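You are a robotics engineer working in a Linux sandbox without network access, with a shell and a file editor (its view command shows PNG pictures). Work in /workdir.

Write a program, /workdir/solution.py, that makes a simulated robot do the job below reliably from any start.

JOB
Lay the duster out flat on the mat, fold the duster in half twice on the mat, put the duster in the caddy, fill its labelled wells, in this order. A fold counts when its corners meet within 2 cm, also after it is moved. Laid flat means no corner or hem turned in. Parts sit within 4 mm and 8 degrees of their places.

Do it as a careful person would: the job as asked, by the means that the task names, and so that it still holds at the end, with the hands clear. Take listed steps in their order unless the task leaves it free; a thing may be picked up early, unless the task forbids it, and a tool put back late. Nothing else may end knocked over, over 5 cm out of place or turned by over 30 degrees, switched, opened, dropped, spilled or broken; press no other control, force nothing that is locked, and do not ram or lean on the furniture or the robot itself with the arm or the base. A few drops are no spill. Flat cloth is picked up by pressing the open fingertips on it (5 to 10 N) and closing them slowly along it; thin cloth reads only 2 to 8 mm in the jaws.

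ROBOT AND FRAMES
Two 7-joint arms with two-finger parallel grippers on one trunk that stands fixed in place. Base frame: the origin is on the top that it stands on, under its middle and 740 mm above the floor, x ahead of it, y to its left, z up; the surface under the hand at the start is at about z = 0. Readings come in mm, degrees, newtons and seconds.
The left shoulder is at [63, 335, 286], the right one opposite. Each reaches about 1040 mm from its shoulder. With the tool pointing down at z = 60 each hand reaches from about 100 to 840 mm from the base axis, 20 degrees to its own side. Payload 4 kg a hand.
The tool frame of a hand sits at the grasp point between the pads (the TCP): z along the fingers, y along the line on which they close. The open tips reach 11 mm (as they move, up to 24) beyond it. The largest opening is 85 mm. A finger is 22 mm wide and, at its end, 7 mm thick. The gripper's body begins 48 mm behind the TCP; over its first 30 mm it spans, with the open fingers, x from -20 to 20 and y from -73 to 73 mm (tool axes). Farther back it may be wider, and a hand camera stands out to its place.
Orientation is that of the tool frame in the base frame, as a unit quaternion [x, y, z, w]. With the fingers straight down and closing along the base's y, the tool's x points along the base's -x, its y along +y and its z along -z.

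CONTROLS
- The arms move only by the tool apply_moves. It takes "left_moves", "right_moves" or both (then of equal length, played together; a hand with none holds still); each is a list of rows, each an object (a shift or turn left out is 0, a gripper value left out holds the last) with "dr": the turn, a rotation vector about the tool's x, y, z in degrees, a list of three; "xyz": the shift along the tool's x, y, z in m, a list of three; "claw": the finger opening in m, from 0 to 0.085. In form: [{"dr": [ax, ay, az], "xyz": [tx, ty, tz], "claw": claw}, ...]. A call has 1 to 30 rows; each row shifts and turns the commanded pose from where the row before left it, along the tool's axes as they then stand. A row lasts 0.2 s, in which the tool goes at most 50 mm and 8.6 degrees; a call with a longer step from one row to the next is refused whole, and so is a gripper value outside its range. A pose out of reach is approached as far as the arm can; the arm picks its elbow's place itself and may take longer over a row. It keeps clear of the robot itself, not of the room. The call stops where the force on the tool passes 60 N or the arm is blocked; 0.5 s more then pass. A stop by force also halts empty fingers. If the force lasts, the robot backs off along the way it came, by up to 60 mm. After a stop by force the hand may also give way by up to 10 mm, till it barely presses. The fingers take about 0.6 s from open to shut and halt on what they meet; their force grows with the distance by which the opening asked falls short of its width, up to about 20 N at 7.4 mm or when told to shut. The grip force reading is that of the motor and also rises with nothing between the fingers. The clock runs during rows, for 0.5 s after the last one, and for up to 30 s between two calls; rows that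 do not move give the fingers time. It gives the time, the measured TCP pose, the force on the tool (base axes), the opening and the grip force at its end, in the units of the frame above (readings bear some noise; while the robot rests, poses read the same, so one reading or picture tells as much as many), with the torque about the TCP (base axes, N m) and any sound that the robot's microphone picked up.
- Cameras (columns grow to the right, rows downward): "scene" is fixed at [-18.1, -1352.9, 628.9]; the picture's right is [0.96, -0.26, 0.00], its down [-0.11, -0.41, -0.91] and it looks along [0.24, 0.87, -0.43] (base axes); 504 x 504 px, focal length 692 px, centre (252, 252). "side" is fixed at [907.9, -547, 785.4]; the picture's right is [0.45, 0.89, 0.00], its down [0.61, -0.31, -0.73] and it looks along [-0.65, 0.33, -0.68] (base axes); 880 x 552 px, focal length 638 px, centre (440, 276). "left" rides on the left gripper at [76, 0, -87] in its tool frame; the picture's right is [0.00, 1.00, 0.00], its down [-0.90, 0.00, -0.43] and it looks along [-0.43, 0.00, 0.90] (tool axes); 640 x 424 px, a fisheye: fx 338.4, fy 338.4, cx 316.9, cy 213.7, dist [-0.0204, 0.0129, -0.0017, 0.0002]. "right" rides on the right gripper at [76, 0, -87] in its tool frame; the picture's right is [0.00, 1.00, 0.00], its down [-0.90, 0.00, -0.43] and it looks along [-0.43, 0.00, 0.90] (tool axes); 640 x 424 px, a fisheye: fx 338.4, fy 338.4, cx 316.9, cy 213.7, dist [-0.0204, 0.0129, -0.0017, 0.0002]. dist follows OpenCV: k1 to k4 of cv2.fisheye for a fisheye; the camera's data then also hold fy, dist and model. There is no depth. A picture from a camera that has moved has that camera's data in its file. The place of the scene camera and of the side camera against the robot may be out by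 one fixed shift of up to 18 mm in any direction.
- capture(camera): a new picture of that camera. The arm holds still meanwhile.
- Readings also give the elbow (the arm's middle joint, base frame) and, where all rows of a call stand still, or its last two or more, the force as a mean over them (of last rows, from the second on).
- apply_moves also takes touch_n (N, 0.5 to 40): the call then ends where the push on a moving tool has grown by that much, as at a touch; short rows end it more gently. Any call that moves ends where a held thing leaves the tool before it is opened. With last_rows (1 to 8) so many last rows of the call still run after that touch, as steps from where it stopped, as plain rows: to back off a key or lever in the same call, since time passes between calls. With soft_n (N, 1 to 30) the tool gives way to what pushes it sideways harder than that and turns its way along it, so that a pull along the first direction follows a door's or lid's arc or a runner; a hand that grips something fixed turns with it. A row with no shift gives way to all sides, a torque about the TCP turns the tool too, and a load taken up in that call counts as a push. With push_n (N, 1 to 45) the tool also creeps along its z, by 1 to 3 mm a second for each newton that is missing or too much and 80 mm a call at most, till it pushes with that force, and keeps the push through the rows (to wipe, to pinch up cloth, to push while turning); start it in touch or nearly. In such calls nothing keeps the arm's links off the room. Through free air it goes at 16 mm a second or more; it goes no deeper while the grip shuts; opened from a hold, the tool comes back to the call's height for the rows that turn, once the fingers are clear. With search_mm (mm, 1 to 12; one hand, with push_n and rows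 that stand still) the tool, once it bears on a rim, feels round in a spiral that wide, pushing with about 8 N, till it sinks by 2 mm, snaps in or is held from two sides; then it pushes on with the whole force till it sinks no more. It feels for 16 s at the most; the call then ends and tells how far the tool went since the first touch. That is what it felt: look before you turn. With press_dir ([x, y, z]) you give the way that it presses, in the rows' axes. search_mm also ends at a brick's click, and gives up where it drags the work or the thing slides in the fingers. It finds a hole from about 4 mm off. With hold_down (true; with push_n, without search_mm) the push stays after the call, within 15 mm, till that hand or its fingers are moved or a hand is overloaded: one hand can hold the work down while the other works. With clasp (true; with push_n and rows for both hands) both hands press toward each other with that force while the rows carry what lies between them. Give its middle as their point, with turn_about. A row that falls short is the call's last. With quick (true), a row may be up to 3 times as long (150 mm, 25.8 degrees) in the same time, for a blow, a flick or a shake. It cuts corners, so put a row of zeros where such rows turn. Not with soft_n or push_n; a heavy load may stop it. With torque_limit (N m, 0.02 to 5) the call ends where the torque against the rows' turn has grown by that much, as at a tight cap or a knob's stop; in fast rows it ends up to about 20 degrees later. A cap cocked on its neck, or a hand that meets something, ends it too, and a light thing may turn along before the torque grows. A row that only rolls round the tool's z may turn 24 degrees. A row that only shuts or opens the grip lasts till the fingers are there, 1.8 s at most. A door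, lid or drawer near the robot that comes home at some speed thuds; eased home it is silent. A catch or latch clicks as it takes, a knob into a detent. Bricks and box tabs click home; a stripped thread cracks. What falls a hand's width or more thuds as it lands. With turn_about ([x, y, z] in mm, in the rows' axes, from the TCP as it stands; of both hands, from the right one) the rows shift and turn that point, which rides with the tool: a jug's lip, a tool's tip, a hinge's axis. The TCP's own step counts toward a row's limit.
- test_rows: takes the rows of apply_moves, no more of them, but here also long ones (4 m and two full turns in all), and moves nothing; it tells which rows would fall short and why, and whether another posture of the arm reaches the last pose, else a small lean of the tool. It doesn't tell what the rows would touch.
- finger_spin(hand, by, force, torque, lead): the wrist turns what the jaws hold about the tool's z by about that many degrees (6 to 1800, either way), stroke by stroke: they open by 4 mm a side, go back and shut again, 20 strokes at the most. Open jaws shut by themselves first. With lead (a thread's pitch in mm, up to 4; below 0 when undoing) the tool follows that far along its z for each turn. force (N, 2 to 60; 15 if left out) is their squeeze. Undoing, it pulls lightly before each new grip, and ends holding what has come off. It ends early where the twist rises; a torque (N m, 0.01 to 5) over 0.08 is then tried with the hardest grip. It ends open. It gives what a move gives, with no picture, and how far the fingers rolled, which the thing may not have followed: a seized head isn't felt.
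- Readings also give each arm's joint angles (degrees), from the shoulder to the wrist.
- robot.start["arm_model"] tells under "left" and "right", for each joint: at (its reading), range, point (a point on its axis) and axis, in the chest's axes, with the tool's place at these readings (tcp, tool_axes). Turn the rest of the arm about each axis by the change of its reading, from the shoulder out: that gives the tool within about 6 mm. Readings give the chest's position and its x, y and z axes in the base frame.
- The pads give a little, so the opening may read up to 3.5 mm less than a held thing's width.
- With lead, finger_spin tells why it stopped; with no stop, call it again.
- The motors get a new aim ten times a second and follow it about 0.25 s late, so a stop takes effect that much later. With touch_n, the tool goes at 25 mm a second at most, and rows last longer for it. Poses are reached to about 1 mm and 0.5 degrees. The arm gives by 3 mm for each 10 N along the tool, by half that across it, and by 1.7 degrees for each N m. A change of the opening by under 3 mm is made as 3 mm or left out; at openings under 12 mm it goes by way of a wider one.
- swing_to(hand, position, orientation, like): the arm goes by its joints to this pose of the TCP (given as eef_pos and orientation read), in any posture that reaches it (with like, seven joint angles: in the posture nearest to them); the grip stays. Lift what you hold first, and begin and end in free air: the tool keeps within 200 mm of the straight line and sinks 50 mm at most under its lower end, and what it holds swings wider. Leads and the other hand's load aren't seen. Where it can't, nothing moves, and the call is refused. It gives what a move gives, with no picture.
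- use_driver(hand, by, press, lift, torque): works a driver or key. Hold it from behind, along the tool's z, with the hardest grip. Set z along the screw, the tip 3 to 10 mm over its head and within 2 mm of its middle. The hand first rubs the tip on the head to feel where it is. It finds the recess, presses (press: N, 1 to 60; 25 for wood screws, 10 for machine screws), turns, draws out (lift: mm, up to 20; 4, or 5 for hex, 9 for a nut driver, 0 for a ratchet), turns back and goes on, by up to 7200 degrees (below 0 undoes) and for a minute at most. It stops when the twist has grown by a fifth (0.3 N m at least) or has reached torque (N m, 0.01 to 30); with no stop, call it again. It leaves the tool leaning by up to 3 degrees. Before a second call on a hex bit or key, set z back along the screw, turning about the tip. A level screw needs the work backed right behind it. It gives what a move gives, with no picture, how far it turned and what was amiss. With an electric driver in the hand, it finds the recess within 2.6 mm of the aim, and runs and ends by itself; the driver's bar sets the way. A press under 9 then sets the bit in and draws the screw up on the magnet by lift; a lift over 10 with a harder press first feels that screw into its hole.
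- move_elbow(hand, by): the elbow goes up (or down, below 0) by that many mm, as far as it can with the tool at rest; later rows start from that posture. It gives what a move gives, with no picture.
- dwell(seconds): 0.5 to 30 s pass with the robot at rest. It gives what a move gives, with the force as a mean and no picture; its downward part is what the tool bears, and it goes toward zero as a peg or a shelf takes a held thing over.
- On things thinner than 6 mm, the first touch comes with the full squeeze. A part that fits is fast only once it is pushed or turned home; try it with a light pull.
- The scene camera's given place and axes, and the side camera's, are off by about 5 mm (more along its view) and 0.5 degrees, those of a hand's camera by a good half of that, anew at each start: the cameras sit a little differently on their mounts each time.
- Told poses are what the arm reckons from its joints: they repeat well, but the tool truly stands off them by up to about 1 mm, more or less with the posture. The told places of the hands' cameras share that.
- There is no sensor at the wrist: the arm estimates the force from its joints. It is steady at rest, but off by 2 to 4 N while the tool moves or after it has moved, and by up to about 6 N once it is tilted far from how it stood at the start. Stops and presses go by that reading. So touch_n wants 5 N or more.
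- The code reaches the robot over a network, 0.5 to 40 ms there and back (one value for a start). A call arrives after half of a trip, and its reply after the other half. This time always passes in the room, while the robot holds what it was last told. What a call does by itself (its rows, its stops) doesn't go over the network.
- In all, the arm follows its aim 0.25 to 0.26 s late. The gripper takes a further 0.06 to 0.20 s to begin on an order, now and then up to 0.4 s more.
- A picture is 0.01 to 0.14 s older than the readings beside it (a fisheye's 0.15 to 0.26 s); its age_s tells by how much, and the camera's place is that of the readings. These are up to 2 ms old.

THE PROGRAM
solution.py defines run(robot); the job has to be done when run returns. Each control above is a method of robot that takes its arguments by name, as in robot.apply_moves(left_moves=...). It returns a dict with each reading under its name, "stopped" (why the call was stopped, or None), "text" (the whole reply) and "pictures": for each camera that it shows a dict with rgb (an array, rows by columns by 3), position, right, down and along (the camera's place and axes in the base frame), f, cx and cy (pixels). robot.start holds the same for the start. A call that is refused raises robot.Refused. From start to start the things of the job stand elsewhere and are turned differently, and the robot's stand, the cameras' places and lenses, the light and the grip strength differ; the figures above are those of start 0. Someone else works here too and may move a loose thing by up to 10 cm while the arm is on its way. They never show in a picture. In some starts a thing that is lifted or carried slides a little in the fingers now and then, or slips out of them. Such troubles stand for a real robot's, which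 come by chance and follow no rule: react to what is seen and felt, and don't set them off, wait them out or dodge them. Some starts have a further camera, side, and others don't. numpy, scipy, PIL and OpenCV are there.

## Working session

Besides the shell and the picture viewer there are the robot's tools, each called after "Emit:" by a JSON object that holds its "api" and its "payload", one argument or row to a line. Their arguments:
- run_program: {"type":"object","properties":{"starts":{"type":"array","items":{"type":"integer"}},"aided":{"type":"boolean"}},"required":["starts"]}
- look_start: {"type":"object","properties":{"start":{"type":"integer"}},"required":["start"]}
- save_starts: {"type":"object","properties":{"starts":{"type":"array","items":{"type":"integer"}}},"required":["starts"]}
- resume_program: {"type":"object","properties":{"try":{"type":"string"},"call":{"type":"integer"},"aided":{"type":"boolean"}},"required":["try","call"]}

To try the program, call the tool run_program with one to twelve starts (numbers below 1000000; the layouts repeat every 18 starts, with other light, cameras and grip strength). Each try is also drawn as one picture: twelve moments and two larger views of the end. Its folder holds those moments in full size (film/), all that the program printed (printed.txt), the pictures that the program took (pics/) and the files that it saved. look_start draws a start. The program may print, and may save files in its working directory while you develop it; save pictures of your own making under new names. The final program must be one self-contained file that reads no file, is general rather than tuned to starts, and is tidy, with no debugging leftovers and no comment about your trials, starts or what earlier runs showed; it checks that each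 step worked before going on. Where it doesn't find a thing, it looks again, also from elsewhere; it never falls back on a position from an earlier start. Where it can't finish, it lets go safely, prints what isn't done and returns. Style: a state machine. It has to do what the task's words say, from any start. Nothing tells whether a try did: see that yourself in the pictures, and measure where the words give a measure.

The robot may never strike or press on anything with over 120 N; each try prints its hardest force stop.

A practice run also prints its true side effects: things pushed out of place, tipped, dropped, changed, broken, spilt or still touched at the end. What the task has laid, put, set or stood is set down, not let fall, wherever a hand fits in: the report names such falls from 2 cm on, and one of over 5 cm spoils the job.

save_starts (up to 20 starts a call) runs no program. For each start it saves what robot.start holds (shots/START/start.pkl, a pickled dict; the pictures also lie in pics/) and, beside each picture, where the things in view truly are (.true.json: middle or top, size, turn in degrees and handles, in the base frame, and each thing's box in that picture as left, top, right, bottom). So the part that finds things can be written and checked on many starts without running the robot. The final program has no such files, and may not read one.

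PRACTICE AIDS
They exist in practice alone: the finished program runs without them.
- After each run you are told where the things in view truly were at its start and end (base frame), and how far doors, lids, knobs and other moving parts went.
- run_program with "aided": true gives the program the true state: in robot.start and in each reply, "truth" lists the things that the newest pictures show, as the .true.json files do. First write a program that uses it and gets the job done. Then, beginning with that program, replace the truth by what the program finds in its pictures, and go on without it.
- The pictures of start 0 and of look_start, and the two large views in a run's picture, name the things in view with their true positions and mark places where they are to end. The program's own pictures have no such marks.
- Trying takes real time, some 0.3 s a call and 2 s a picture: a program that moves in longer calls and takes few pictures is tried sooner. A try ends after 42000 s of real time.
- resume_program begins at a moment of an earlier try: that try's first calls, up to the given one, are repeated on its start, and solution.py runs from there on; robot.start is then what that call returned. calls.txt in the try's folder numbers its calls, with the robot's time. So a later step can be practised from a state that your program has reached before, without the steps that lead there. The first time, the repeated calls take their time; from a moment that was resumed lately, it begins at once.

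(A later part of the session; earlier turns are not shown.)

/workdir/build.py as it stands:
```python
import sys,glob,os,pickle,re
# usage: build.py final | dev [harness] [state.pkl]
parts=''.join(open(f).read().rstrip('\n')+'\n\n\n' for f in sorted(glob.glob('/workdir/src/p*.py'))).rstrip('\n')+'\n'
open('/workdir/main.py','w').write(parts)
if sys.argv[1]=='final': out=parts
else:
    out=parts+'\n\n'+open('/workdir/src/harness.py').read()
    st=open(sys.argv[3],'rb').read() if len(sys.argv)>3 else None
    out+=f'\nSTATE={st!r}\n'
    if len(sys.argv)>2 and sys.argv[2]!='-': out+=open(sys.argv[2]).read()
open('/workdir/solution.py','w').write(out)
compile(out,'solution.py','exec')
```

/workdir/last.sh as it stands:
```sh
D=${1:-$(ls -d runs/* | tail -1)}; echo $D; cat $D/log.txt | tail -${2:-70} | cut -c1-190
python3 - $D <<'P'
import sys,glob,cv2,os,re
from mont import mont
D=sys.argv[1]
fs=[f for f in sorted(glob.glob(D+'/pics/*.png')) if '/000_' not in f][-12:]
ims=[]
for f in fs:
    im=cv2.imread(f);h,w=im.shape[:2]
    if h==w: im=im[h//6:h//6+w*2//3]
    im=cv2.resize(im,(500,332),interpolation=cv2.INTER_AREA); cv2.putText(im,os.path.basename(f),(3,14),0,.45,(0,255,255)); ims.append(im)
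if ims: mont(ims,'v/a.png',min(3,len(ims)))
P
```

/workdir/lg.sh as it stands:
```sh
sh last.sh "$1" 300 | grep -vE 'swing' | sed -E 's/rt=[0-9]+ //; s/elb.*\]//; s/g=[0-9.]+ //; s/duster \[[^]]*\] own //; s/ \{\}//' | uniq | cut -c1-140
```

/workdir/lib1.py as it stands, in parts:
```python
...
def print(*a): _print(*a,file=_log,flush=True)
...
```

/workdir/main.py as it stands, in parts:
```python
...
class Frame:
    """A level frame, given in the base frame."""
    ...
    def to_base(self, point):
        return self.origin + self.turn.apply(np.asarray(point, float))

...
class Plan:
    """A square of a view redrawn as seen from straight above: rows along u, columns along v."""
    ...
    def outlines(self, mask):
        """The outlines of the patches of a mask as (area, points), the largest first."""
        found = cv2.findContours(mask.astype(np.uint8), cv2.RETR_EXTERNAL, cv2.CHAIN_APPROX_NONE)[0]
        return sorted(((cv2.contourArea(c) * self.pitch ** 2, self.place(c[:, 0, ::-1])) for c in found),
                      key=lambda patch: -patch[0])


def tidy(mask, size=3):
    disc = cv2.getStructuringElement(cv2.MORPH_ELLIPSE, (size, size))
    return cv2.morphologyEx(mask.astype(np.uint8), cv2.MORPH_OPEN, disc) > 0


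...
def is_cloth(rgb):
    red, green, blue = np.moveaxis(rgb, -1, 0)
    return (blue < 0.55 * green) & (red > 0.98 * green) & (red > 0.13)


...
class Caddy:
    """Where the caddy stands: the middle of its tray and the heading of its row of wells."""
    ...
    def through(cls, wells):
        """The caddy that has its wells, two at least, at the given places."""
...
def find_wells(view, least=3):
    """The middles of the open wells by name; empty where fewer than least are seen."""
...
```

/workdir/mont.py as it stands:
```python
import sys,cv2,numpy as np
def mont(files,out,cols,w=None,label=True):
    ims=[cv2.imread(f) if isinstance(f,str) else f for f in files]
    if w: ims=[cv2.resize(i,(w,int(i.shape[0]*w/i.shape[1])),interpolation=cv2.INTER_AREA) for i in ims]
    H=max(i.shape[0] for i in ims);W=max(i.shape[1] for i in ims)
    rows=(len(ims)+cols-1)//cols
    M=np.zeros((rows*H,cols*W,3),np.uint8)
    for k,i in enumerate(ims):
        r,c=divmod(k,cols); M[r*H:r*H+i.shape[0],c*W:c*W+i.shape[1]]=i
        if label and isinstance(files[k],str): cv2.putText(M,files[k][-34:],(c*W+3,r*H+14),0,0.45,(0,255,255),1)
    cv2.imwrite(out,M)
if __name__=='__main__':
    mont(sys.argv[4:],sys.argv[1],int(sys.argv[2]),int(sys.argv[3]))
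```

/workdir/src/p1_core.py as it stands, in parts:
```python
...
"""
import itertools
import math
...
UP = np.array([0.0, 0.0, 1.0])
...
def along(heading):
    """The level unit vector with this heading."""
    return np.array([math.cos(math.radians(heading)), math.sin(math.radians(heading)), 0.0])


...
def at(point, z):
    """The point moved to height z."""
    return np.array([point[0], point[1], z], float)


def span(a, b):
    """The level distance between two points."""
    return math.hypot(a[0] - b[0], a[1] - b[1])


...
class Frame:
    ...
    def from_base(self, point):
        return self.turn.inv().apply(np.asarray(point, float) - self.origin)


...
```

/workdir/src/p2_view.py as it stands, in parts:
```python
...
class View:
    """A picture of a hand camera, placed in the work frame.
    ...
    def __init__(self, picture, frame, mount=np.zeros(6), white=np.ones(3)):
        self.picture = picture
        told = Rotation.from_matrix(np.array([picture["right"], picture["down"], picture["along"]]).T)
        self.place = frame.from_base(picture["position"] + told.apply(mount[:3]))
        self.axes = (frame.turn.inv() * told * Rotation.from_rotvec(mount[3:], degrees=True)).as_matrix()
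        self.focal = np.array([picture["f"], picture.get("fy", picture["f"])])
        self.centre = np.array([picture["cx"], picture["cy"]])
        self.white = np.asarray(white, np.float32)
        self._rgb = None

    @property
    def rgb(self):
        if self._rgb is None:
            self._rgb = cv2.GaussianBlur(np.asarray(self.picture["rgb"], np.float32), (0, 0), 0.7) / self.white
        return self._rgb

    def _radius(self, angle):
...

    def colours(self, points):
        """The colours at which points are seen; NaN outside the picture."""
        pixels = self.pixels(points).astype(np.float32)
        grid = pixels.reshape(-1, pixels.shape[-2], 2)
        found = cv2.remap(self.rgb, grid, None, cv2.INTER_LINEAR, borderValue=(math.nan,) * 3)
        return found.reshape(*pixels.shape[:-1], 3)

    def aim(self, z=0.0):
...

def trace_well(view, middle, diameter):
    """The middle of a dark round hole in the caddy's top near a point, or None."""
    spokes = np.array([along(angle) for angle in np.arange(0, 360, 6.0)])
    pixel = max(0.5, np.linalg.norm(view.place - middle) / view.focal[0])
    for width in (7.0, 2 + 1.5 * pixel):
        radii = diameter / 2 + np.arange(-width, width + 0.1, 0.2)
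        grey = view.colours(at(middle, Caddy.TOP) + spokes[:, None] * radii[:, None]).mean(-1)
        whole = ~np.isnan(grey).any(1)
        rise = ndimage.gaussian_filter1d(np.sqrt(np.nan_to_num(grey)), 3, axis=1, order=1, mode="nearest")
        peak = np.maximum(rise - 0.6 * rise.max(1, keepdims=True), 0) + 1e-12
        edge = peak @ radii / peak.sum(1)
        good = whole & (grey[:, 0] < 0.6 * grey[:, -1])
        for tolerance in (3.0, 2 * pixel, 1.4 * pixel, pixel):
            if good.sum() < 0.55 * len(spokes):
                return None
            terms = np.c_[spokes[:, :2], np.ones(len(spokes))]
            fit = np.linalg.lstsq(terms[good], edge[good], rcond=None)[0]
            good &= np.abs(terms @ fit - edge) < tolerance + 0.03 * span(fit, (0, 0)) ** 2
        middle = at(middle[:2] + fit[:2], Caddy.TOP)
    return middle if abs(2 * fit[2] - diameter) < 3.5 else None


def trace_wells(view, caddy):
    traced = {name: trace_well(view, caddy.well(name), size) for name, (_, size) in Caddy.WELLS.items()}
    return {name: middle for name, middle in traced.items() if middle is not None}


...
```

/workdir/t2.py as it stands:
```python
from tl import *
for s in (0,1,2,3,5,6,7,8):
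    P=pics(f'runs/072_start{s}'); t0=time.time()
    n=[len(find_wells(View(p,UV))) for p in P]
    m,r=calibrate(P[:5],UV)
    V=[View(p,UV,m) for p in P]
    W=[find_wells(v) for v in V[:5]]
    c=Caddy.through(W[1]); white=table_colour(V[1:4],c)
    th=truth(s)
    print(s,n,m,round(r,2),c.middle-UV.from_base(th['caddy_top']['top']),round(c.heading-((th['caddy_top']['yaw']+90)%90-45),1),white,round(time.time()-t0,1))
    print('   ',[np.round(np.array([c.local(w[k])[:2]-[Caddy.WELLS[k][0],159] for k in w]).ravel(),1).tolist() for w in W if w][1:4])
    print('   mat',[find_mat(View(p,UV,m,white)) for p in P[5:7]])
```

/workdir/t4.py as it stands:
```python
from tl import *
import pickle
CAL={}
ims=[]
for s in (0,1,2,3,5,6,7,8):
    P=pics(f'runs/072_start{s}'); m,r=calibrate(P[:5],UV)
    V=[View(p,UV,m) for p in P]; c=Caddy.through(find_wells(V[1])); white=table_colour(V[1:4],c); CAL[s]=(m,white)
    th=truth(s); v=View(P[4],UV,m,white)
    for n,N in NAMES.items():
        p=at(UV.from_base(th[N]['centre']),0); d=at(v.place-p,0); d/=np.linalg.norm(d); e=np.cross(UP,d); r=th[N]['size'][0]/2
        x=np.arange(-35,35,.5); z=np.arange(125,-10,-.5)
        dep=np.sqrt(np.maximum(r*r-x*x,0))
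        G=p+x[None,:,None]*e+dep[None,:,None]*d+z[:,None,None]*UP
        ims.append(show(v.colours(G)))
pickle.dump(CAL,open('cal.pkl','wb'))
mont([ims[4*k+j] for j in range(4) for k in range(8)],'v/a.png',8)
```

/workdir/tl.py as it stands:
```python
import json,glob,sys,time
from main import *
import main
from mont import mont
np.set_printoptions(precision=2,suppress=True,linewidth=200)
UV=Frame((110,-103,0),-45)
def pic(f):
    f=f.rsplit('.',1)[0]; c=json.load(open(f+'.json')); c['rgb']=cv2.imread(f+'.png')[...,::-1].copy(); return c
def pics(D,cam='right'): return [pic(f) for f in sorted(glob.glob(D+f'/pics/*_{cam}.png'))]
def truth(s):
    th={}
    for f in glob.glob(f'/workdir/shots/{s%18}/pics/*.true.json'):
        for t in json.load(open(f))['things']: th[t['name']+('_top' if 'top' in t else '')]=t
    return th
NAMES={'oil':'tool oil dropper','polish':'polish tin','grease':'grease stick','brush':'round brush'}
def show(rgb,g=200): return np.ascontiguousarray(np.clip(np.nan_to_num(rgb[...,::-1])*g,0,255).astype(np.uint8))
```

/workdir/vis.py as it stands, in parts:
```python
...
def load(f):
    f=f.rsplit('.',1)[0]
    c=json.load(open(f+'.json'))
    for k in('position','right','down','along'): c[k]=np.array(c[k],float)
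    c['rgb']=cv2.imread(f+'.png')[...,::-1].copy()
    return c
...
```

View /workdir/v/a.png

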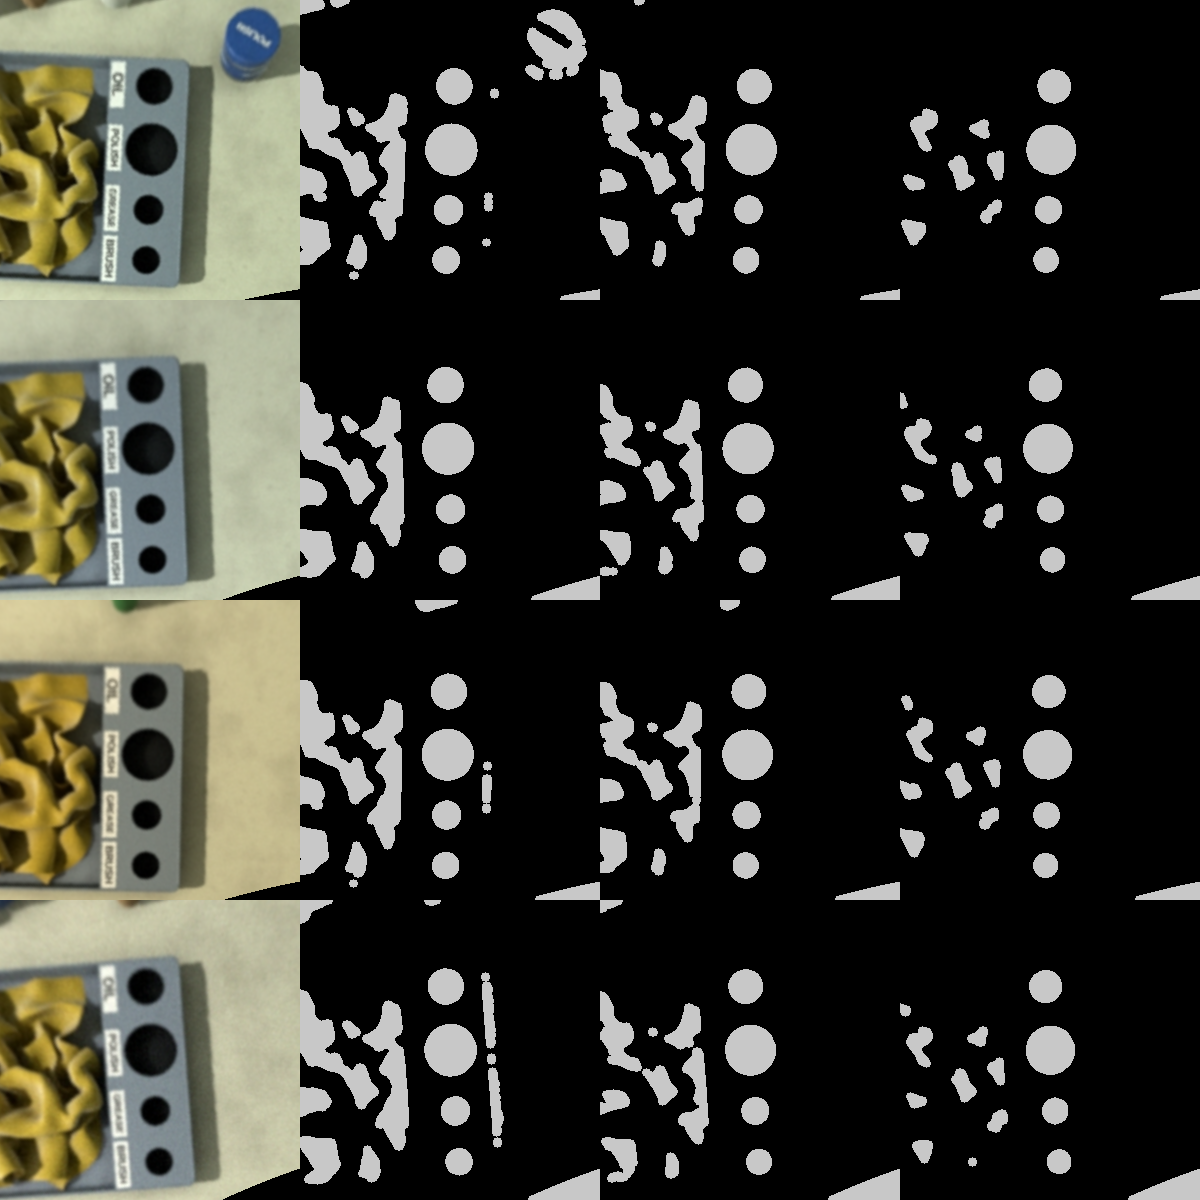

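```bash
cd /workdir; python - <<'E'
s=open('src/p2_view.py').read()
a=s.index('def trace_well(view'); b=s.index('def trace_wells')
s=s[:a]+'''def trace_disc(view, middle, diameter):
    """The middle of a level disc near a point that is darker than its surroundings, or None."""
    spokes = np.array([along(angle) for angle in np.arange(0, 360, 6.0)])
    terms = np.c_[spokes[:, :2], np.ones(len(spokes))]
    pixel = max(0.5, np.linalg.norm(view.place - middle) / view.focal[0])
    for width in (min(7.0, 0.3 * diameter), 2 + 1.5 * pixel):
        radii = diameter / 2 + np.arange(-width, width + 0.1, 0.2)
        grey = view.colours(middle + spokes[:, None] * radii[:, None]).min(-1)
        good = ~np.isnan(grey).any(1) & (grey[:, 0] < 0.65 * grey[:, -1])
        rise = ndimage.gaussian_filter1d(np.nan_to_num(grey), 3, axis=1, order=1, mode="nearest")
        peak = np.maximum(rise - 0.6 * rise.max(1, keepdims=True), 0) + 1e-12
        edge = peak @ radii / peak.sum(1)
        for tolerance in (3.0, 2 * pixel, 1.4 * pixel, pixel):
            if good.mean() < 0.55:
                return None
            fit = np.linalg.lstsq(terms[good], edge[good], rcond=None)[0]
            good &= np.abs(terms @ fit - edge) < tolerance + span(fit, (0, 0)) ** 2 / diameter
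        middle = middle + at(fit, 0)
    return middle if abs(2 * fit[2] - diameter) < 3 + 2 * pixel else None


'''+s[b:]
s=s.replace('trace_well(view, caddy','trace_disc(view, caddy')
s=s.replace('''        self._rgb = None

    @property
    def rgb(self):
        if self._rgb is None:
            self._rgb = cv2.GaussianBlur(np.asarray(self.picture["rgb"], np.float32), (0, 0), 0.7) / self.white
        return self._rgb
''','''
    @functools.cached_property
    def rgb(self):
        return cv2.GaussianBlur(np.asarray(self.picture["rgb"], np.float32), (0, 0), 0.7) / self.white
''')
s=s.replace('''    def colours(self, points):
        """The colours at which points are seen; NaN outside the picture."""
        pixels = self.pixels(points).astype(np.float32)
        grid = pixels.reshape(-1, pixels.shape[-2], 2)
        found = cv2.remap(self.rgb, grid, None, cv2.INTER_LINEAR, borderValue=(math.nan,) * 3)
        return found.reshape(*pixels.shape[:-1], 3)
''','''    def sample(self, layer, points, outside):
        """What a layer of the picture holds where the points of a grid are seen."""
        pixels = self.pixels(points).astype(np.float32)
        return cv2.remap(layer, pixels, None, cv2.INTER_LINEAR, borderValue=(outside,) * 3)

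    def colours(self, points):
        return self.sample(self.rgb, points, math.nan)

    @functools.cached_property
    def paints(self):
        """For each paint of the items, where the picture shows it."""
        red, green, blue = np.moveaxis(self.rgb, -1, 0)
        masks = {"red": (red > 1.7 * green) & (red > 1.5 * blue) & (red > 0.22),
                 "blue": (blue > 1.5 * green) & (blue > 1.9 * red) & (blue > 0.22),
                 "green": (green > 1.3 * red + 0.02) & (green > 1.2 * blue),
                 "wood": (red > 1.12 * green) & (red < 1.65 * green) & (blue > 0.55 * green)
                 & (blue < 0.92 * green) & (red > 0.27),
                 "dark": (self.rgb.max(-1) < 0.37) & (green < 1.3 * red + 0.02)}
        return {paint: cv2.GaussianBlur(mask.astype(np.float32), (0, 0), 1.0) for paint, mask in masks.items()}
''')
open('src/p2_view.py','w').write(s)
s=open('src/p1_core.py').read().replace('import itertools','import functools\nimport itertools'); open('src/p1_core.py','w').write(s)
E
cat > src/p3_items.py <<'E'
# ---------------------------------------------------------------- the things for the wells

@dataclasses.dataclass(frozen=True)
class Item:
    """A round thing: its size, the height to grip it at and its painted bands."""

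    width: float
    height: float
    grip: float
    bands: tuple        # (paint, from, to, radius, whether its upper face shows)
    disc: tuple         # the height and diameter of the darker disc seen from straight above


ITEMS = {
    "polish": Item(52, 46, 42, (("blue", 8, 46, 26, True),), (46, 52)),
    "grease": Item(30, 80, 54, (("green", 2, 28, 15, False), ("dark", 61, 80, 15, True)), (80, 30)),
    "brush": Item(26, 106, 66, (("wood", 3, 63, 13, False), ("dark", 76, 106, 12.5, True)), (106, 25)),
    "oil": Item(35, 108, 62, (("red", 29, 57, 17.5, False), ("red", 77, 89, 7, True)), (88, 14)),
}


def unit(vectors):
    return vectors / (np.linalg.norm(vectors, axis=-1, keepdims=True) + 1e-9)


def band_contrast(view, band, feet, axes):
    """For each pose, how much more of a band's paint lies inside its outline than around it.

    Also gives the band's apparent size as a weight.
    """
    paint, start, end, radius, capped = band
    sight = view.place - (feet + axes * end)
    distance = np.linalg.norm(sight, axis=-1)
    facing = (sight * axes).sum(-1) / distance
    front = unit(sight - axes * (sight * axes).sum(-1, keepdims=True))
    frames = np.stack([front, np.cross(axes, front), axes], 1)

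    def painted(marks):
        return view.sample(view.paints[paint], feet[:, None] + np.array(marks) @ frames, 0.0).mean(1)

    def ring(size, angles, height):
        return [at(along(angle) * size, height) for angle in angles]

    heights = np.linspace(start + 2, end - 2, 4)
    weight = (end - start) * 2 * radius * np.sqrt(1 - np.minimum(facing ** 2, 1))
    total = weight * (painted([m for z in heights for m in ring(radius, (-55, -20, 20, 55), z)])
                      - painted([m for z in heights for m in ring(radius + 3.5, (-90, 90), z)]))
    if capped:
        face = math.pi * radius ** 2 * np.maximum(facing, 0)
        total += face * (painted(ring(radius - 3, range(0, 360, 45), end))
                         - painted(ring(radius + 3.5, range(90, 271, 30), end)))
        weight = weight + face
    return total / distance, weight / distance


def likeness(views, item, feet, axes):
    """How well, up to 1, the views show an item with its foot and axis at each of these poses."""
    shares = []
    for band in item.bands:
        total, weight = np.sum([band_contrast(view, band, feet, axes) for view in views], 0)
        shares.append(total / (weight + 0.1))
    return (np.mean(shares, 0) + np.min(shares, 0)) / 2


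def level_grid(middle, reach, pitch):
    steps = np.arange(-reach, reach + pitch / 2, pitch)
    return np.stack(np.meshgrid(steps, steps, [0.0]), -1).reshape(-1, 3) + middle


def find_standing(views, item, middle, reach):
    """The likeliest foot of an upright item within reach of a point, and its likeness."""
    for reach, pitch in ((reach, 4.0), (5.0, 0.5)):
        feet = level_grid(middle, reach, pitch)
        scores = np.concatenate([likeness(views, item, some, np.tile(UP, (len(some), 1)))
                                 for some in np.array_split(feet, len(feet) // 8000 + 1)])
        near = (scores > scores.max() - 0.03) & (np.linalg.norm(feet - feet[scores.argmax()], axis=1) < 6)
        middle = feet[near].mean(0)
    return middle, scores.max()
E
sed -i 's/^import functools/import dataclasses\nimport functools/' src/p1_core.py
python build.py final; python t2.py | cut -c1-160 | grep -v '^    '; python t4.py; cat > t6.py <<'E'
from tl import *
import pickle
CAL=pickle.load(open('cal.pkl','rb'))
for s in (0,1,2,3,5,6,7,8):
    P=pics(f'runs/072_start{s}'); V=[View(p,UV,*CAL[s]) for p in P]; th=truth(s)
    for idx in ([4,5,6],[5],[4],[6],[2]):
        o=[];t0=time.time()
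        for n,N in NAMES.items():
            p,sc=find_standing([V[i] for i in idx],ITEMS[n],np.array([300,0,0.]),260)
            o.append(f"{n} {np.round((p-UV.from_base(th[N]['centre']))[:2],1)} {sc:.2f}")
        print(s,idx,*o,round(time.time()-t0,1))
E
python t6.py
```

```text
0 [4, 4, 4, 4, 3, 0, 0] [ 1.06 -1.44 -1.02 -0.3  -0.37 -0.13] 0.34 [-0.62  0.17 -4.  ] -0.5 [135.55 130.89 101.06] 2.6
   mat [(array([-1.34,  1.16,  0.  ]), np.float64(-0.027946639500943806)), (array([-2.14,  0.76,  0.  ]), np.float64(-0.12623894348398557))]
1 [4, 4, 4, 4, 3, 0, 0] [-0.32 -0.63 -5.01 -0.14  0.1   0.47] 0.24 [-2.42 -1.19 -4.  ] -0.2 [128.41 133.44 110.59] 2.5
   mat [(array([-0.9 , -1.62,  0.  ]), np.float64(-0.30362101509929945)), (array([-1.18, -0.68,  0.  ]), np.float64(-0.4256693306119731))]
2 [4, 4, 4, 4, 3, 0, 0] [ 0.91  0.08 -1.19  0.19  0.09  0.09] 0.12 [-1.76 -1.04 -4.  ] 0.1 [169.03 168.84 143.89] 2.6
   mat [(array([ 1.41, -0.47,  0.  ]), np.float64(-0.14527706694941117)), (array([-0.78, -0.9 ,  0.  ]), np.float64(-0.08500137176051349))]
3 [4, 4, 4, 4, 3, 0, 0] [ 1.39  2.86  3.82 -0.03  0.21  0.01] 0.14 [-1.71 -1.5  -4.  ] -0.4 [118.63 117.49  99.  ] 2.6
   mat [(array([-0.87, -0.98,  0.  ]), np.float64(-0.2755105904383446)), (array([-0.88, -1.09,  0.  ]), np.float64(-0.15239196434798039))]
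5 [3, 4, 4, 4, 3, 0, 0] [-0.93 -0.76 -3.31 -0.04 -0.3   0.17] 0.27 [-0.89 -0.21 -4.  ] 0.0 [124.3  128.3  110.19] 2.4
   mat [(array([-0.28,  0.72,  0.  ]), np.float64(-0.05755700930824657)), (array([-1.11,  0.53,  0.  ]), np.float64(-0.2484073832583544))]
6 [4, 4, 4, 4, 3, 0, 0] [ 4.91 -0.37  2.85 -0.05  0.23  0.16] 0.11 [-0.99  0.28 -4.  ] 0.2 [179.87 177.34 149.87] 2.5
   mat [(array([0.74, 0.95, 0.  ]), np.float64(0.023443540335270505)), (array([0.68, 1.15, 0.  ]), np.float64(-0.0973283873074092))]
7 [4, 4, 4, 4, 0, 0, 0] [ 0.66  4.1  -2.04 -0.04 -0.05 -0.04] 0.13 [-1.32  0.73 -4.  ] -0.0 [134.78 128.42  97.91] 2.4
   mat [(array([-0.31, -0.13,  0.  ]), np.float64(0.2792456847976829)), (array([ 1.68, -0.21,  0.  ]), np.float64(0.3375644235421188))]
8 [4, 4, 4, 4, 3, 0, 0] [-1.77 -0.48 -0.16 -0.14  0.29 -0.12] 0.15 [-2.   -0.51 -4.  ] -0.5 [135.49 134.92 114.42] 2.6
   mat [(array([0.73, 0.63, 0.  ]), np.float64(-0.1274256411319188)), (array([-0.28,  1.31,  0.  ]), np.float64(-0.19723148234415316))]
0 [4, 5, 6] oil [-1.3  0.1] 0.38 polish [-0.1  1.1] 0.80 grease [-1.2  1.1] 0.44 brush [-1.  -0.1] 0.72 1.0
0 [5] oil [-0.4  0.5] 0.18 polish [0.7 2. ] 0.91 grease [-2.   1.8] 0.45 brush [-2.2  0.4] 0.22 0.3
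0 [4] oil [-0.3 -0.9] 0.16 polish [-1.8  1.3] 0.77 grease [-1.5  0.2] 0.52 brush [-0.8 -0.1] 0.84 0.3
0 [6] oil [ 0.  -0.7] 0.32 polish [ 1.4 -0.2] 0.83 grease [-219.6 -337.2] 0.28 brush [ 1.1 -0.9] 0.60 0.3
0 [2] oil [-1.1 -3.4] 0.56 polish [-1.1 -0.7] 0.75 grease [-0.4  2.1] 0.53 brush [-0.3 -1.2] 0.78 0.3
1 [4, 5, 6] oil [-1.7 -0.7] 0.49 polish [-0.  -2.2] 0.49 grease [-1.8  0.9] 0.29 brush [-2.1 -1.6] 0.76 0.8
1 [5] oil [ 0.3 -0.9] 0.19 polish [-0.7 -2.7] 0.72 grease [ 76.8 201.4] 0.21 brush [-1.2 -1.8] 0.44 0.3
1 [4] oil [-2.5 -0.6] 0.68 polish [ 0.6 -2. ] 0.70 grease [-3.3 -0.4] 0.32 brush [-2.3 -1.7] 0.86 0.3
1 [6] oil [ 0.9 -1.3] 0.19 polish [-305.7 -437.4] 0.00 grease [8.7 6.1] 0.27 brush [-1.8 -1.1] 0.59 0.3
1 [2] oil [-3.5 -1.4] 0.64 polish [ 0.2 -1.1] 0.72 grease [-2.2 -3.7] 0.43 brush [-3.2 -2.1] 0.79 0.3
2 [4, 5, 6] oil [ 0.5 -2.2] 0.37 polish [ 0.3 -0.2] 0.69 grease [-0.1 -0.8] 0.40 brush [-1.1 -0.8] 0.68 0.8
2 [5] oil [ 0.7 -0.4] 0.17 polish [ 0.1 -0.5] 0.80 grease [29.5 72.8] 0.17 brush [-0.7 -0. ] 0.21 0.3
2 [4] oil [-0.4 -2.8] 0.48 polish [ 0.6 -0.3] 0.69 grease [-0.3 -2. ] 0.47 brush [ 0.1 -0.2] 0.71 0.3
2 [6] oil [ 2.4 -2.7] 0.31 polish [-0.3 -0.6] 0.59 grease [-0.6  1.6] 0.30 brush [-2.5 -0.5] 0.48 0.3
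2 [2] oil [-1.9 -2.1] 0.61 polish [0.6 0.3] 0.64 grease [-2.1 -1.2] 0.55 brush [-1.3 -0.7] 0.84 0.3
3 [4, 5, 6] oil [-0.6 -3.1] 0.45 polish [ 0.6 -0.5] 0.79 grease [-2.4  0.5] 0.36 brush [-0.7 -1.1] 0.76 0.8
3 [5] oil [ 1.5 -1.2] 0.24 polish [ 0.7 -0.1] 0.84 grease [ 17.6 159.5] 0.18 brush [-0.3 -1.2] 0.47 0.3
3 [4] oil [-2.6 -3.9] 0.59 polish [-2.3  0.7] 0.81 grease [-3.4  1.2] 0.49 brush [-0.7 -0.6] 0.84 0.3
3 [6] oil [ 0.7 -3.9] 0.44 polish [ 1.9 -1.4] 0.88 grease [-216.5  -38.9] 0.34 brush [ 0.5 -2.2] 0.67 0.2
3 [2] oil [-3.5 -5.4] 0.54 polish [-2.3 -0.9] 0.61 grease [-1.9 -2.2] 0.57 brush [-0.9 -1.4] 0.81 0.3
5 [4, 5, 6] oil [ 0. -2.] 0.41 polish [-0.5  0.7] 0.77 grease [-1.5 -0.3] 0.39 brush [-1.  -0.5] 0.63 0.9
5 [5] oil [3.  0.4] 0.21 polish [-0.2  1.4] 0.91 grease [ 80.5 230.9] 0.18 brush [-0.5  1.4] 0.21 0.3
5 [4] oil [-0.8 -2.7] 0.51 polish [-2.3  1.3] 0.68 grease [-1.3  0.2] 0.57 brush [-0.6 -0.7] 0.82 0.3
5 [6] oil [ 0.7 -2.5] 0.40 polish [ 0.2 -0.3] 0.79 grease [-4.1 -1.5] 0.32 brush [-0.8  0.5] 0.29 0.3
5 [2] oil [-292.9  -95.1] 0.00 polish [-3.4 -0.9] 0.62 grease [ 0.2 -2.8] 0.34 brush [-1.4 -1.6] 0.73 0.3
6 [4, 5, 6] oil [-1.1 -0.2] 0.44 polish [-0.8  0.5] 0.55 grease [-1.9  0.4] 0.64 brush [-0.6  0.6] 0.76 0.8
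6 [5] oil [-0.5  1.1] 0.18 polish [-0.4  0.8] 0.76 grease [-1.1  1.3] 0.63 brush [-110.  -106.6] 0.23 0.3
6 [4] oil [-2. -1.] 0.61 polish [-2.2  1.4] 0.36 grease [-2.7  0.2] 0.80 brush [-0.2  0.8] 0.83 0.3
6 [6] oil [-0.1 -0.2] 0.30 polish [-1.2 -0.9] 0.59 grease [-0.3  3.9] 0.31 brush [1.1 0.3] 0.67 0.3
6 [2] oil [-2.5  0. ] 0.53 polish [-1.4  1.4] 0.69 grease [-3.1 -0.1] 0.76 brush [-0.8  0.4] 0.78 0.3
7 [4, 5, 6] oil [-0.9 -1.7] 0.44 polish [-0.9  0.1] 0.64 grease [-1.1  1.2] 0.36 brush [-0.9 -0.7] 0.70 0.9
7 [5] oil [-2.2  0.2] 0.22 polish [-1.7  1.3] 0.83 grease [-2.4  0.5] 0.20 brush [ 36.1 126.2] 0.20 0.3
7 [4] oil [-0.7 -2.7] 0.58 polish [-5.  1.] 0.39 grease [-0.1  0.9] 0.52 brush [-1.2 -1. ] 0.86 0.3
7 [6] oil [ 2.2 -0.9] 0.34 polish [1.3 0.6] 0.84 grease [-237.2 -243.9] 0.27 brush [ 0.  -0.2] 0.53 0.3
7 [2] oil [-269.6 -104.3] 0.00 polish [-2.5 -0.5] 0.65 grease [-0.2  0.9] 0.49 brush [-0.3 -0.7] 0.79 0.3
8 [4, 5, 6] oil [-1.5 -1.1] 0.38 polish [-1.3 -0.7] 0.70 grease [0.7 2.8] 0.21 brush [-0.6  0.1] 0.68 0.8
8 [5] oil [-3.3 -0.6] 0.15 polish [-1.4 -1.1] 0.80 grease [112.9 225.8] 0.21 brush [90.8 12.4] 0.20 0.3
8 [4] oil [-2.  -1.7] 0.58 polish [-1.1 -1. ] 0.66 grease [ -4.7 214.4] 0.23 brush [-0.5  0.1] 0.87 0.3
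8 [6] oil [ 0.5 -0.7] 0.28 polish [-1.1  0.2] 0.66 grease [-0.9  4.3] 0.31 brush [-0.2 -1. ] 0.43 0.3
8 [2] oil [-1.5 -1.8] 0.59 polish [-1.9 -0.7] 0.59 grease [-0.8  0.1] 0.52 brush [-0.4 -0.4] 0.78 0.3
```

```bash
cd /workdir; grep -A2 'def handpts' lib1.py; python - <<'E'
import pickle,numpy as np
for s in (4,7):
    d=pickle.load(open(f'shots/{s}/start.pkl','rb'));m=d['arm_model']['right'];print(m)
from scipy.spatial.transform import Rotation as R
for s in range(18):
    d=pickle.load(open(f'shots/{s}/start.pkl','rb'));p=d['pictures']['right'];r=R.from_quat(d['right_orientation']).inv()
    print(s,np.round(r.apply(np.array(p['position'])-d['right_eef_pos']),1),np.round(r.apply(p['along']),3),p['f'],p['cx'],p['cy'],p['rgb'].shape,p['model'])
E
cat runs/005_start4/log.txt | cut -c1-170 | head -40
```

```text
def handpts(g=0):
    w=63+g/85*10
    return np.vstack([_box([0,0,-8],[11,g/2+10,32]),_box([0,0,-45],[15,(w+g/2+10)/2,10]),_box([0,0,-78],[20,w,24]),_cyl(39,-170,-85),_cyl(45,-330,-170),_box([56,0,-195],[18,47,20]),_box([81,0,-97],[21,21,12],Rot.from_euler('y',-25,degrees=True)),_box([58,0,-128],[22,8,22])])
{'at': [-10.34, 20.88, 30.52, 83.96, -10.71, 78.09, -138.53], 'range': [[-175.0, 175.0], [-126.0, 126.0], [-175.0, 175.0], [2.0, 145.0], [-175.0, 175.0], [-117.0, 117.0], [-175.0, 175.0]], 'point': [[60.0, -330.0, -128.3], [59.0, -335.3, 0.0], [131.6, -355.0, 196.6], [209.4, -363.6, 392.0], [366.2, -493.6, 347.7], [444.1, -562.1, 325.8], [444.2, -561.8, 158.3]], 'axis': [[0.0, 0.0, 1.0], [0.1795, 0.9838, 0.0], [-0.3506, 0.064, -0.9343], [0.6214, 0.7623, -0.181], [-0.7337, 0.6472, 0.207], [0.6616, 0.7498, 0.0008], [0.0, -0.001, 1.0]], 'slides': [False, False, False, False, False, False, False], 'tcp': [444.2, -561.6, 16.3], 'tool_axes': [[-1.0, -0.0008, 0.0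], [-0.0008, 1.0, 0.001], [0.0, 0.001, -1.0]]}
{'at': [0.41, 6.28, 34.48, 93.8, -3.6, 80.99, -145.47], 'range': [[-175.0, 175.0], [-126.0, 126.0], [-175.0, 175.0], [2.0, 145.0], [-175.0, 175.0], [-117.0, 117.0], [-175.0, 175.0]], 'point': [[60.0, -330.0, -128.3], [60.0, -335.4, 0.0], [83.1, -341.6, 209.2], [109.7, -336.1, 417.9], [282.9, -447.4, 385.0], [369.3, -506.5, 368.5], [369.5, -506.4, 201.0]], 'axis': [[0.0, 0.0, 1.0], [-0.0071, 1.0, 0.0], [-0.1094, -0.0008, -0.994], [0.5569, 0.8283, -0.0619], [-0.8143, 0.5591, 0.1558], [0.5661, 0.8244, 0.0001], [-0.0007, 0.0003, 1.0]], 'slides': [False, False, False, False, False, False, False], 'tcp': [369.6, -506.4, 59.0], 'tool_axes': [[-1.0, -0.0009, -0.0007], [-0.0009, 1.0, -0.0003], [0.0007, -0.0003, -1.0]]}
0 [ 75.7   0.1 -87.2] [-0.43  -0.002  0.903] 338.4 316.9 213.7 (424, 640, 3) fisheye
1 [ 76.8  -0.1 -86.8] [-0.429  0.     0.903] 338.4 316.9 213.7 (424, 640, 3) fisheye
2 [ 76.4  -0.5 -87.1] [-0.43  -0.001  0.903] 338.4 316.9 213.7 (424, 640, 3) fisheye
3 [ 76.5  -0.5 -86.9] [-0.43  -0.     0.903] 338.4 316.9 213.7 (424, 640, 3) fisheye
4 [ 76.   -0.4 -86.9] [-0.431 -0.001  0.903] 338.4 316.9 213.7 (424, 640, 3) fisheye
5 [ 76.8   0.3 -87.1] [-0.431 -0.002  0.903] 338.4 316.9 213.7 (424, 640, 3) fisheye
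6 [ 76.    0.1 -87. ] [-0.43   0.001  0.903] 338.4 316.9 213.7 (424, 640, 3) fisheye
7 [ 76.3   0.3 -86.7] [-0.432 -0.001  0.902] 338.4 316.9 213.7 (424, 640, 3) fisheye
8 [ 76.4  -0.3 -87. ] [-0.43   0.001  0.903] 338.4 316.9 213.7 (424, 640, 3) fisheye
9 [ 76.1  -0.2 -87.1] [-0.431 -0.     0.902] 338.4 316.9 213.7 (424, 640, 3) fisheye
10 [ 76.7   0.4 -87.5] [-0.433 -0.001  0.902] 338.4 316.9 213.7 (424, 640, 3) fisheye
11 [ 75.9  -0.1 -87. ] [-0.431 -0.001  0.902] 338.4 316.9 213.7 (424, 640, 3) fisheye
12 [ 76.8  -0.1 -87.2] [-0.43  -0.001  0.903] 338.4 316.9 213.7 (424, 640, 3) fisheye
13 [ 76.3   0.5 -86.9] [-0.433 -0.     0.902] 338.4 316.9 213.7 (424, 640, 3) fisheye
14 [ 76.9   0.1 -86.8] [-0.432 -0.001  0.902] 338.4 316.9 213.7 (424, 640, 3) fisheye
15 [ 76.6   0.2 -86.6] [-0.431 -0.     0.902] 338.4 316.9 213.7 (424, 640, 3) fisheye
16 [ 76.7   0.  -87. ] [-0.432  0.     0.902] 338.4 316.9 213.7 (424, 640, 3) fisheye
17 [ 76.3  -0.7 -86.9] [-0.431  0.001  0.903] 338.4 316.9 213.7 (424, 640, 3) fisheyecat: runs/005_start4/log.txt: No such file or directory
```

```bash
cd /workdir; cat > t7.py <<'E'
from tl import *
import pickle
CAL=pickle.load(open('cal.pkl','rb'));ims=[]
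for s in (0,1,2,3,5,6,7,8):
    P=pics(f'runs/072_start{s}'); c=Caddy.through(find_wells(View(P[1],UV,*CAL[s]))); th=truth(s)
    F=Frame(UV.to_base(c.middle),c.heading-45); v=View(P[4],F,*CAL[s])
    pl=Plan(v,(-10,0),140,8,.6); im=show(pl.rgb); o=pl.outlines(tidy(is_cloth(pl.rgb),5))[0][1]
    own=F.from_base(th['duster']['own_corners'])
    cell=lambda p:tuple(int(x) for x in ((p[:2]-pl.corner)/pl.pitch)[::-1])
    for p in o: cv2.circle(im,cell(p),0,(255,0,255))
    for p in own: cv2.circle(im,cell(p),4,(0,0,255))
    ex=[o[np.argmax(o@along(a))] for a in(-135,135)]
    print(s,np.round(own[[0,3]]).tolist(),np.round(ex)[:,:2].tolist())
    for p in([own[0][0]+18,-85],[-95,own[3][1]-15]): cv2.circle(im,cell(np.array(p)),6,(0,255,0))
    ims.append(im)
mont(ims,'v/a.png',4)
E
python t7.py
```

```text
0 [[-91.0, -112.0, 12.0], [-112.0, 90.0, 5.0]] [[-92.0, -112.0], [-107.0, 89.0]]
1 [[-89.0, -111.0, 12.0], [-110.0, 91.0, 5.0]] [[-91.0, -114.0], [-107.0, 89.0]]
2 [[-89.0, -111.0, 12.0], [-111.0, 91.0, 5.0]] [[-100.0, -28.0], [-107.0, 89.0]]
3 [[-89.0, -112.0, 12.0], [-110.0, 92.0, 5.0]] [[-98.0, -25.0], [-109.0, 89.0]]
5 [[-90.0, -112.0, 12.0], [-111.0, 90.0, 5.0]] [[-91.0, -111.0], [-107.0, 88.0]]
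6 [[-90.0, -113.0, 12.0], [-111.0, 90.0, 5.0]] [[-91.0, -112.0], [-106.0, 89.0]]
7 [[-90.0, -113.0, 12.0], [-111.0, 91.0, 5.0]] [[-92.0, -112.0], [-109.0, 88.0]]
8 [[-88.0, -112.0, 12.0], [-111.0, 91.0, 5.0]] [[-91.0, -112.0], [-107.0, 89.0]]
```

View /workdir/v/a.png

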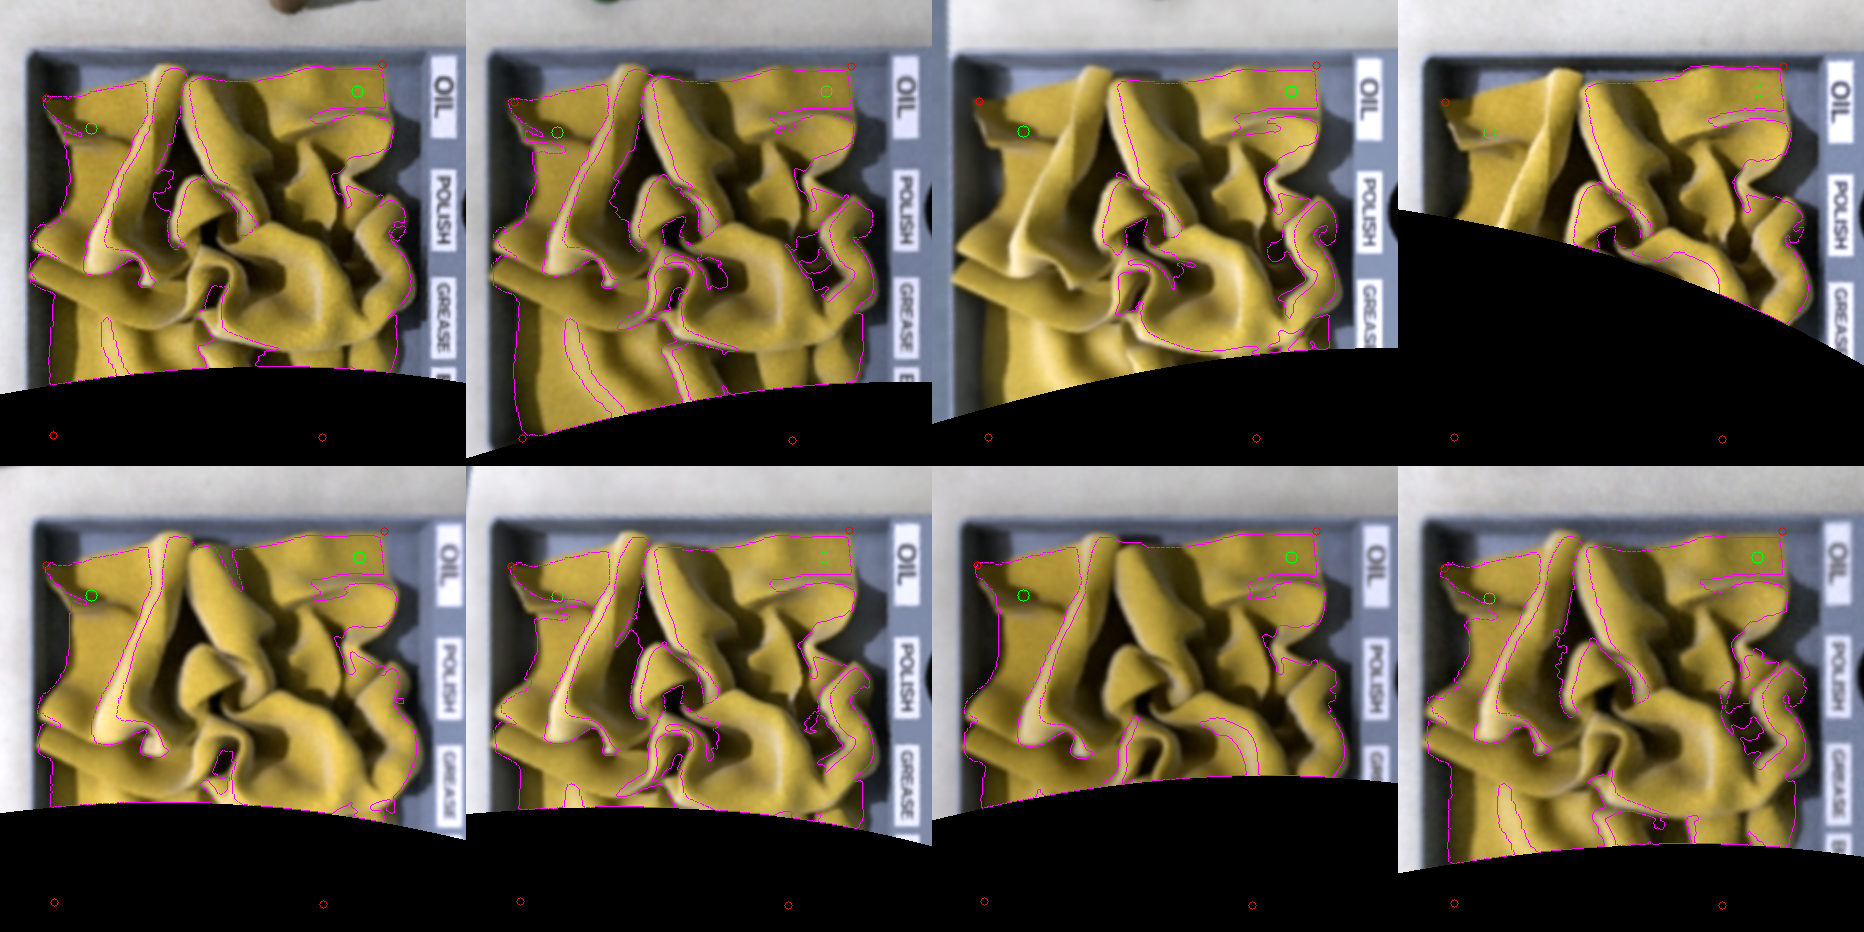

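```bash
cd /workdir; ls runs/068*/pics runs/069*/pics runs/070*/pics | grep png | tr '\n' ' '; sh lg.sh runs/069_start4; python mont.py v/a.png 4 480 $(ls runs/068*/pics/*right.png | tail -2) $(ls runs/069*/pics/*right.png) $(ls runs/070*/pics/*right.png | tail -4)
```

```text
114_left.png 118_right.png 119_side.png 122_right.png 123_right.png 125_right.png 127_right.png 129_right.png 130_side.png 133_side.png 134_right.png 136_side.png 137_right.png 139_side.png 140_right.png 146_right.png 147_side.png 149_side.png 151_right.png 153_right.png 155_right.png 156_side.png 159_right.png 160_side.png 164_right.png 165_side.png runs/069_start4
t=189.1 r [254.3 134.6  32.6] F=[-0.1, -0.9, 2.1] gap=70.0 J=[ -6  59  -7  93 -25  72 147]  
   [[-52, 59, 27], [269, 134, 6], [261, 148, 5], [-48, 58, 14]] D (329, 330) open 0.42 top 135.0
t=191.6 r [254.6 134.3  32.8] F=[-1.0, -0.6, 1.9] gap=11.5 J=[ -6  58  -8  93 -25  71 148]  
   [[-47, 57, 27], [276, 117, 14], [267, 147, 12], [-45, 57, 14]] D (329, 330) open 0.41 top 135.0
# in jaws [[-30.3 -14.6  -3.4]
 [-22.5  15.6   2.9]]
   [[-47, 57, 27], [276, 117, 14], [267, 147, 12], [-45, 57, 14]] D (329, 330) open 0.41 top 135.0
t=194.3 l [317.5 201.1  70.8] F=[-3.5, -4.3, 1.9] gap=6.4 J=[ 53  54   4  67  -3  49 -94]  
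t=194.3 r [337.7  87.5  61.8] F=[1.1, 4.9, -0.4] gap=2.5 J=[ -3  57  17  89 -34  87  86]  
   [[18, 59, 27], [339, 57, 70], [342, 62, 51], [22, 59, 13]] D (323, 324) open 0.45 top 73.0
t=198.1 l [205.3 192.8 139.7] F=[-8.7, -4.6, 4.6] gap=6.4 J=[ 56  38   4  84  -3  53 -96]  
t=198.1 r [195.8  76.  143.3] F=[9.2, 4.9, -3.1] gap=2.8 J=[ 78   7  34 142  27  24  15]  
   [[18, 62, 27], [207, 50, 152], [216, 59, 144], [22, 62, 14]] D (198, 234) open 0.3 top 156.0
t=201.0 l [ 91.1 199.1  76.5] F=[-11.9, -5.0, 2.8] gap=6.7 J=[ 58  33   4 111  -3  32 -97]  
t=201.0 r [71.5 76.6 72.7] F=[12.4, 4.9, -1.6] gap=2.8 J=[108  45  22 122  26  48 -47]  
   [[17, 62, 27], [69, 50, 80], [82, 52, 79], [21, 62, 14]] D (66, 90) open 0.26 top 82.0
t=202.3 l [ 60.1 202.5  39.5] F=[-7.3, -4.8, 2.0] gap=6.7 J=[ 58  35   4 119  -3  21 -97]  
t=202.3 r [43.3 79.1 34.5] F=[9.6, 3.9, -0.9] gap=2.8 J=[103  51  16 115  23  52 -53]  
   [[16, 56, 23], [37, 53, 41], [51, 54, 40], [21, 58, 11]] D (35, 42) open 0.25 top 44.0
t=204.9 l [ 60.5 201.1  39.5] F=[-0.6, 0.2, 0.2] gap=24.4 J=[ 58  35   3 119  -4  22 -97]  
t=204.9 r [44.6 82.1 34.6] F=[1.7, -1.2, -0.6] gap=19.6 J=[103  51  16 114  23  52 -53]  
   [[17, 61, 26], [31, 55, 37], [44, 61, 50], [21, 59, 13]] D (27, 43) open 0.25 top 50.0
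t=206.2 l [ 12.  209.7  46. ] F=[0.2, -1.5, 1.5] gap=24.4 J=[ 59  31   5 128  -3  16 -98]  
t=206.2 r [-2.9 74.7 52.3] F=[0.3, -0.4, -0.9] gap=19.6 J=[102  49   8 108  24  62 -56]  
   [[12, 53, 14], [18, 52, 14], [20, 57, 25], [21, 56, 7]] D (9, 18) open 0.26 top 26.0
t=207.3 l [ 12.7 239.3 137. ] F=[-0.6, 0.0, 0.8] gap=24.4 J=[ 56  17   6 123  -2  34 -94]  
t=207.3 r [ -3.3  53.9 102.5] F=[-0.8, -1.8, 0.0] gap=19.6 J=[104  42   8 111  22  67 -56]  
   [[12, 53, 14], [18, 52, 14], [21, 57, 25], [21, 56, 7]] D (9, 18) open 0.26 top 30.0
t=209.6 l [-58.7 299.1 330.6] F=[0.5, 0.7, 0.3] gap=24.4 J=[ 43  -3   4 105   0  78 -24]  
t=209.6 r [100.4 130.7 230.7] F=[1.4, 0.3, -0.5] gap=19.6 J=[ 67   1  17 122   1  47  -6]  
   [[12, 53, 14], [18, 52, 14], [21, 57, 25], [21, 56, 7]] D (9, 18) open 0.26 top 30.0
```

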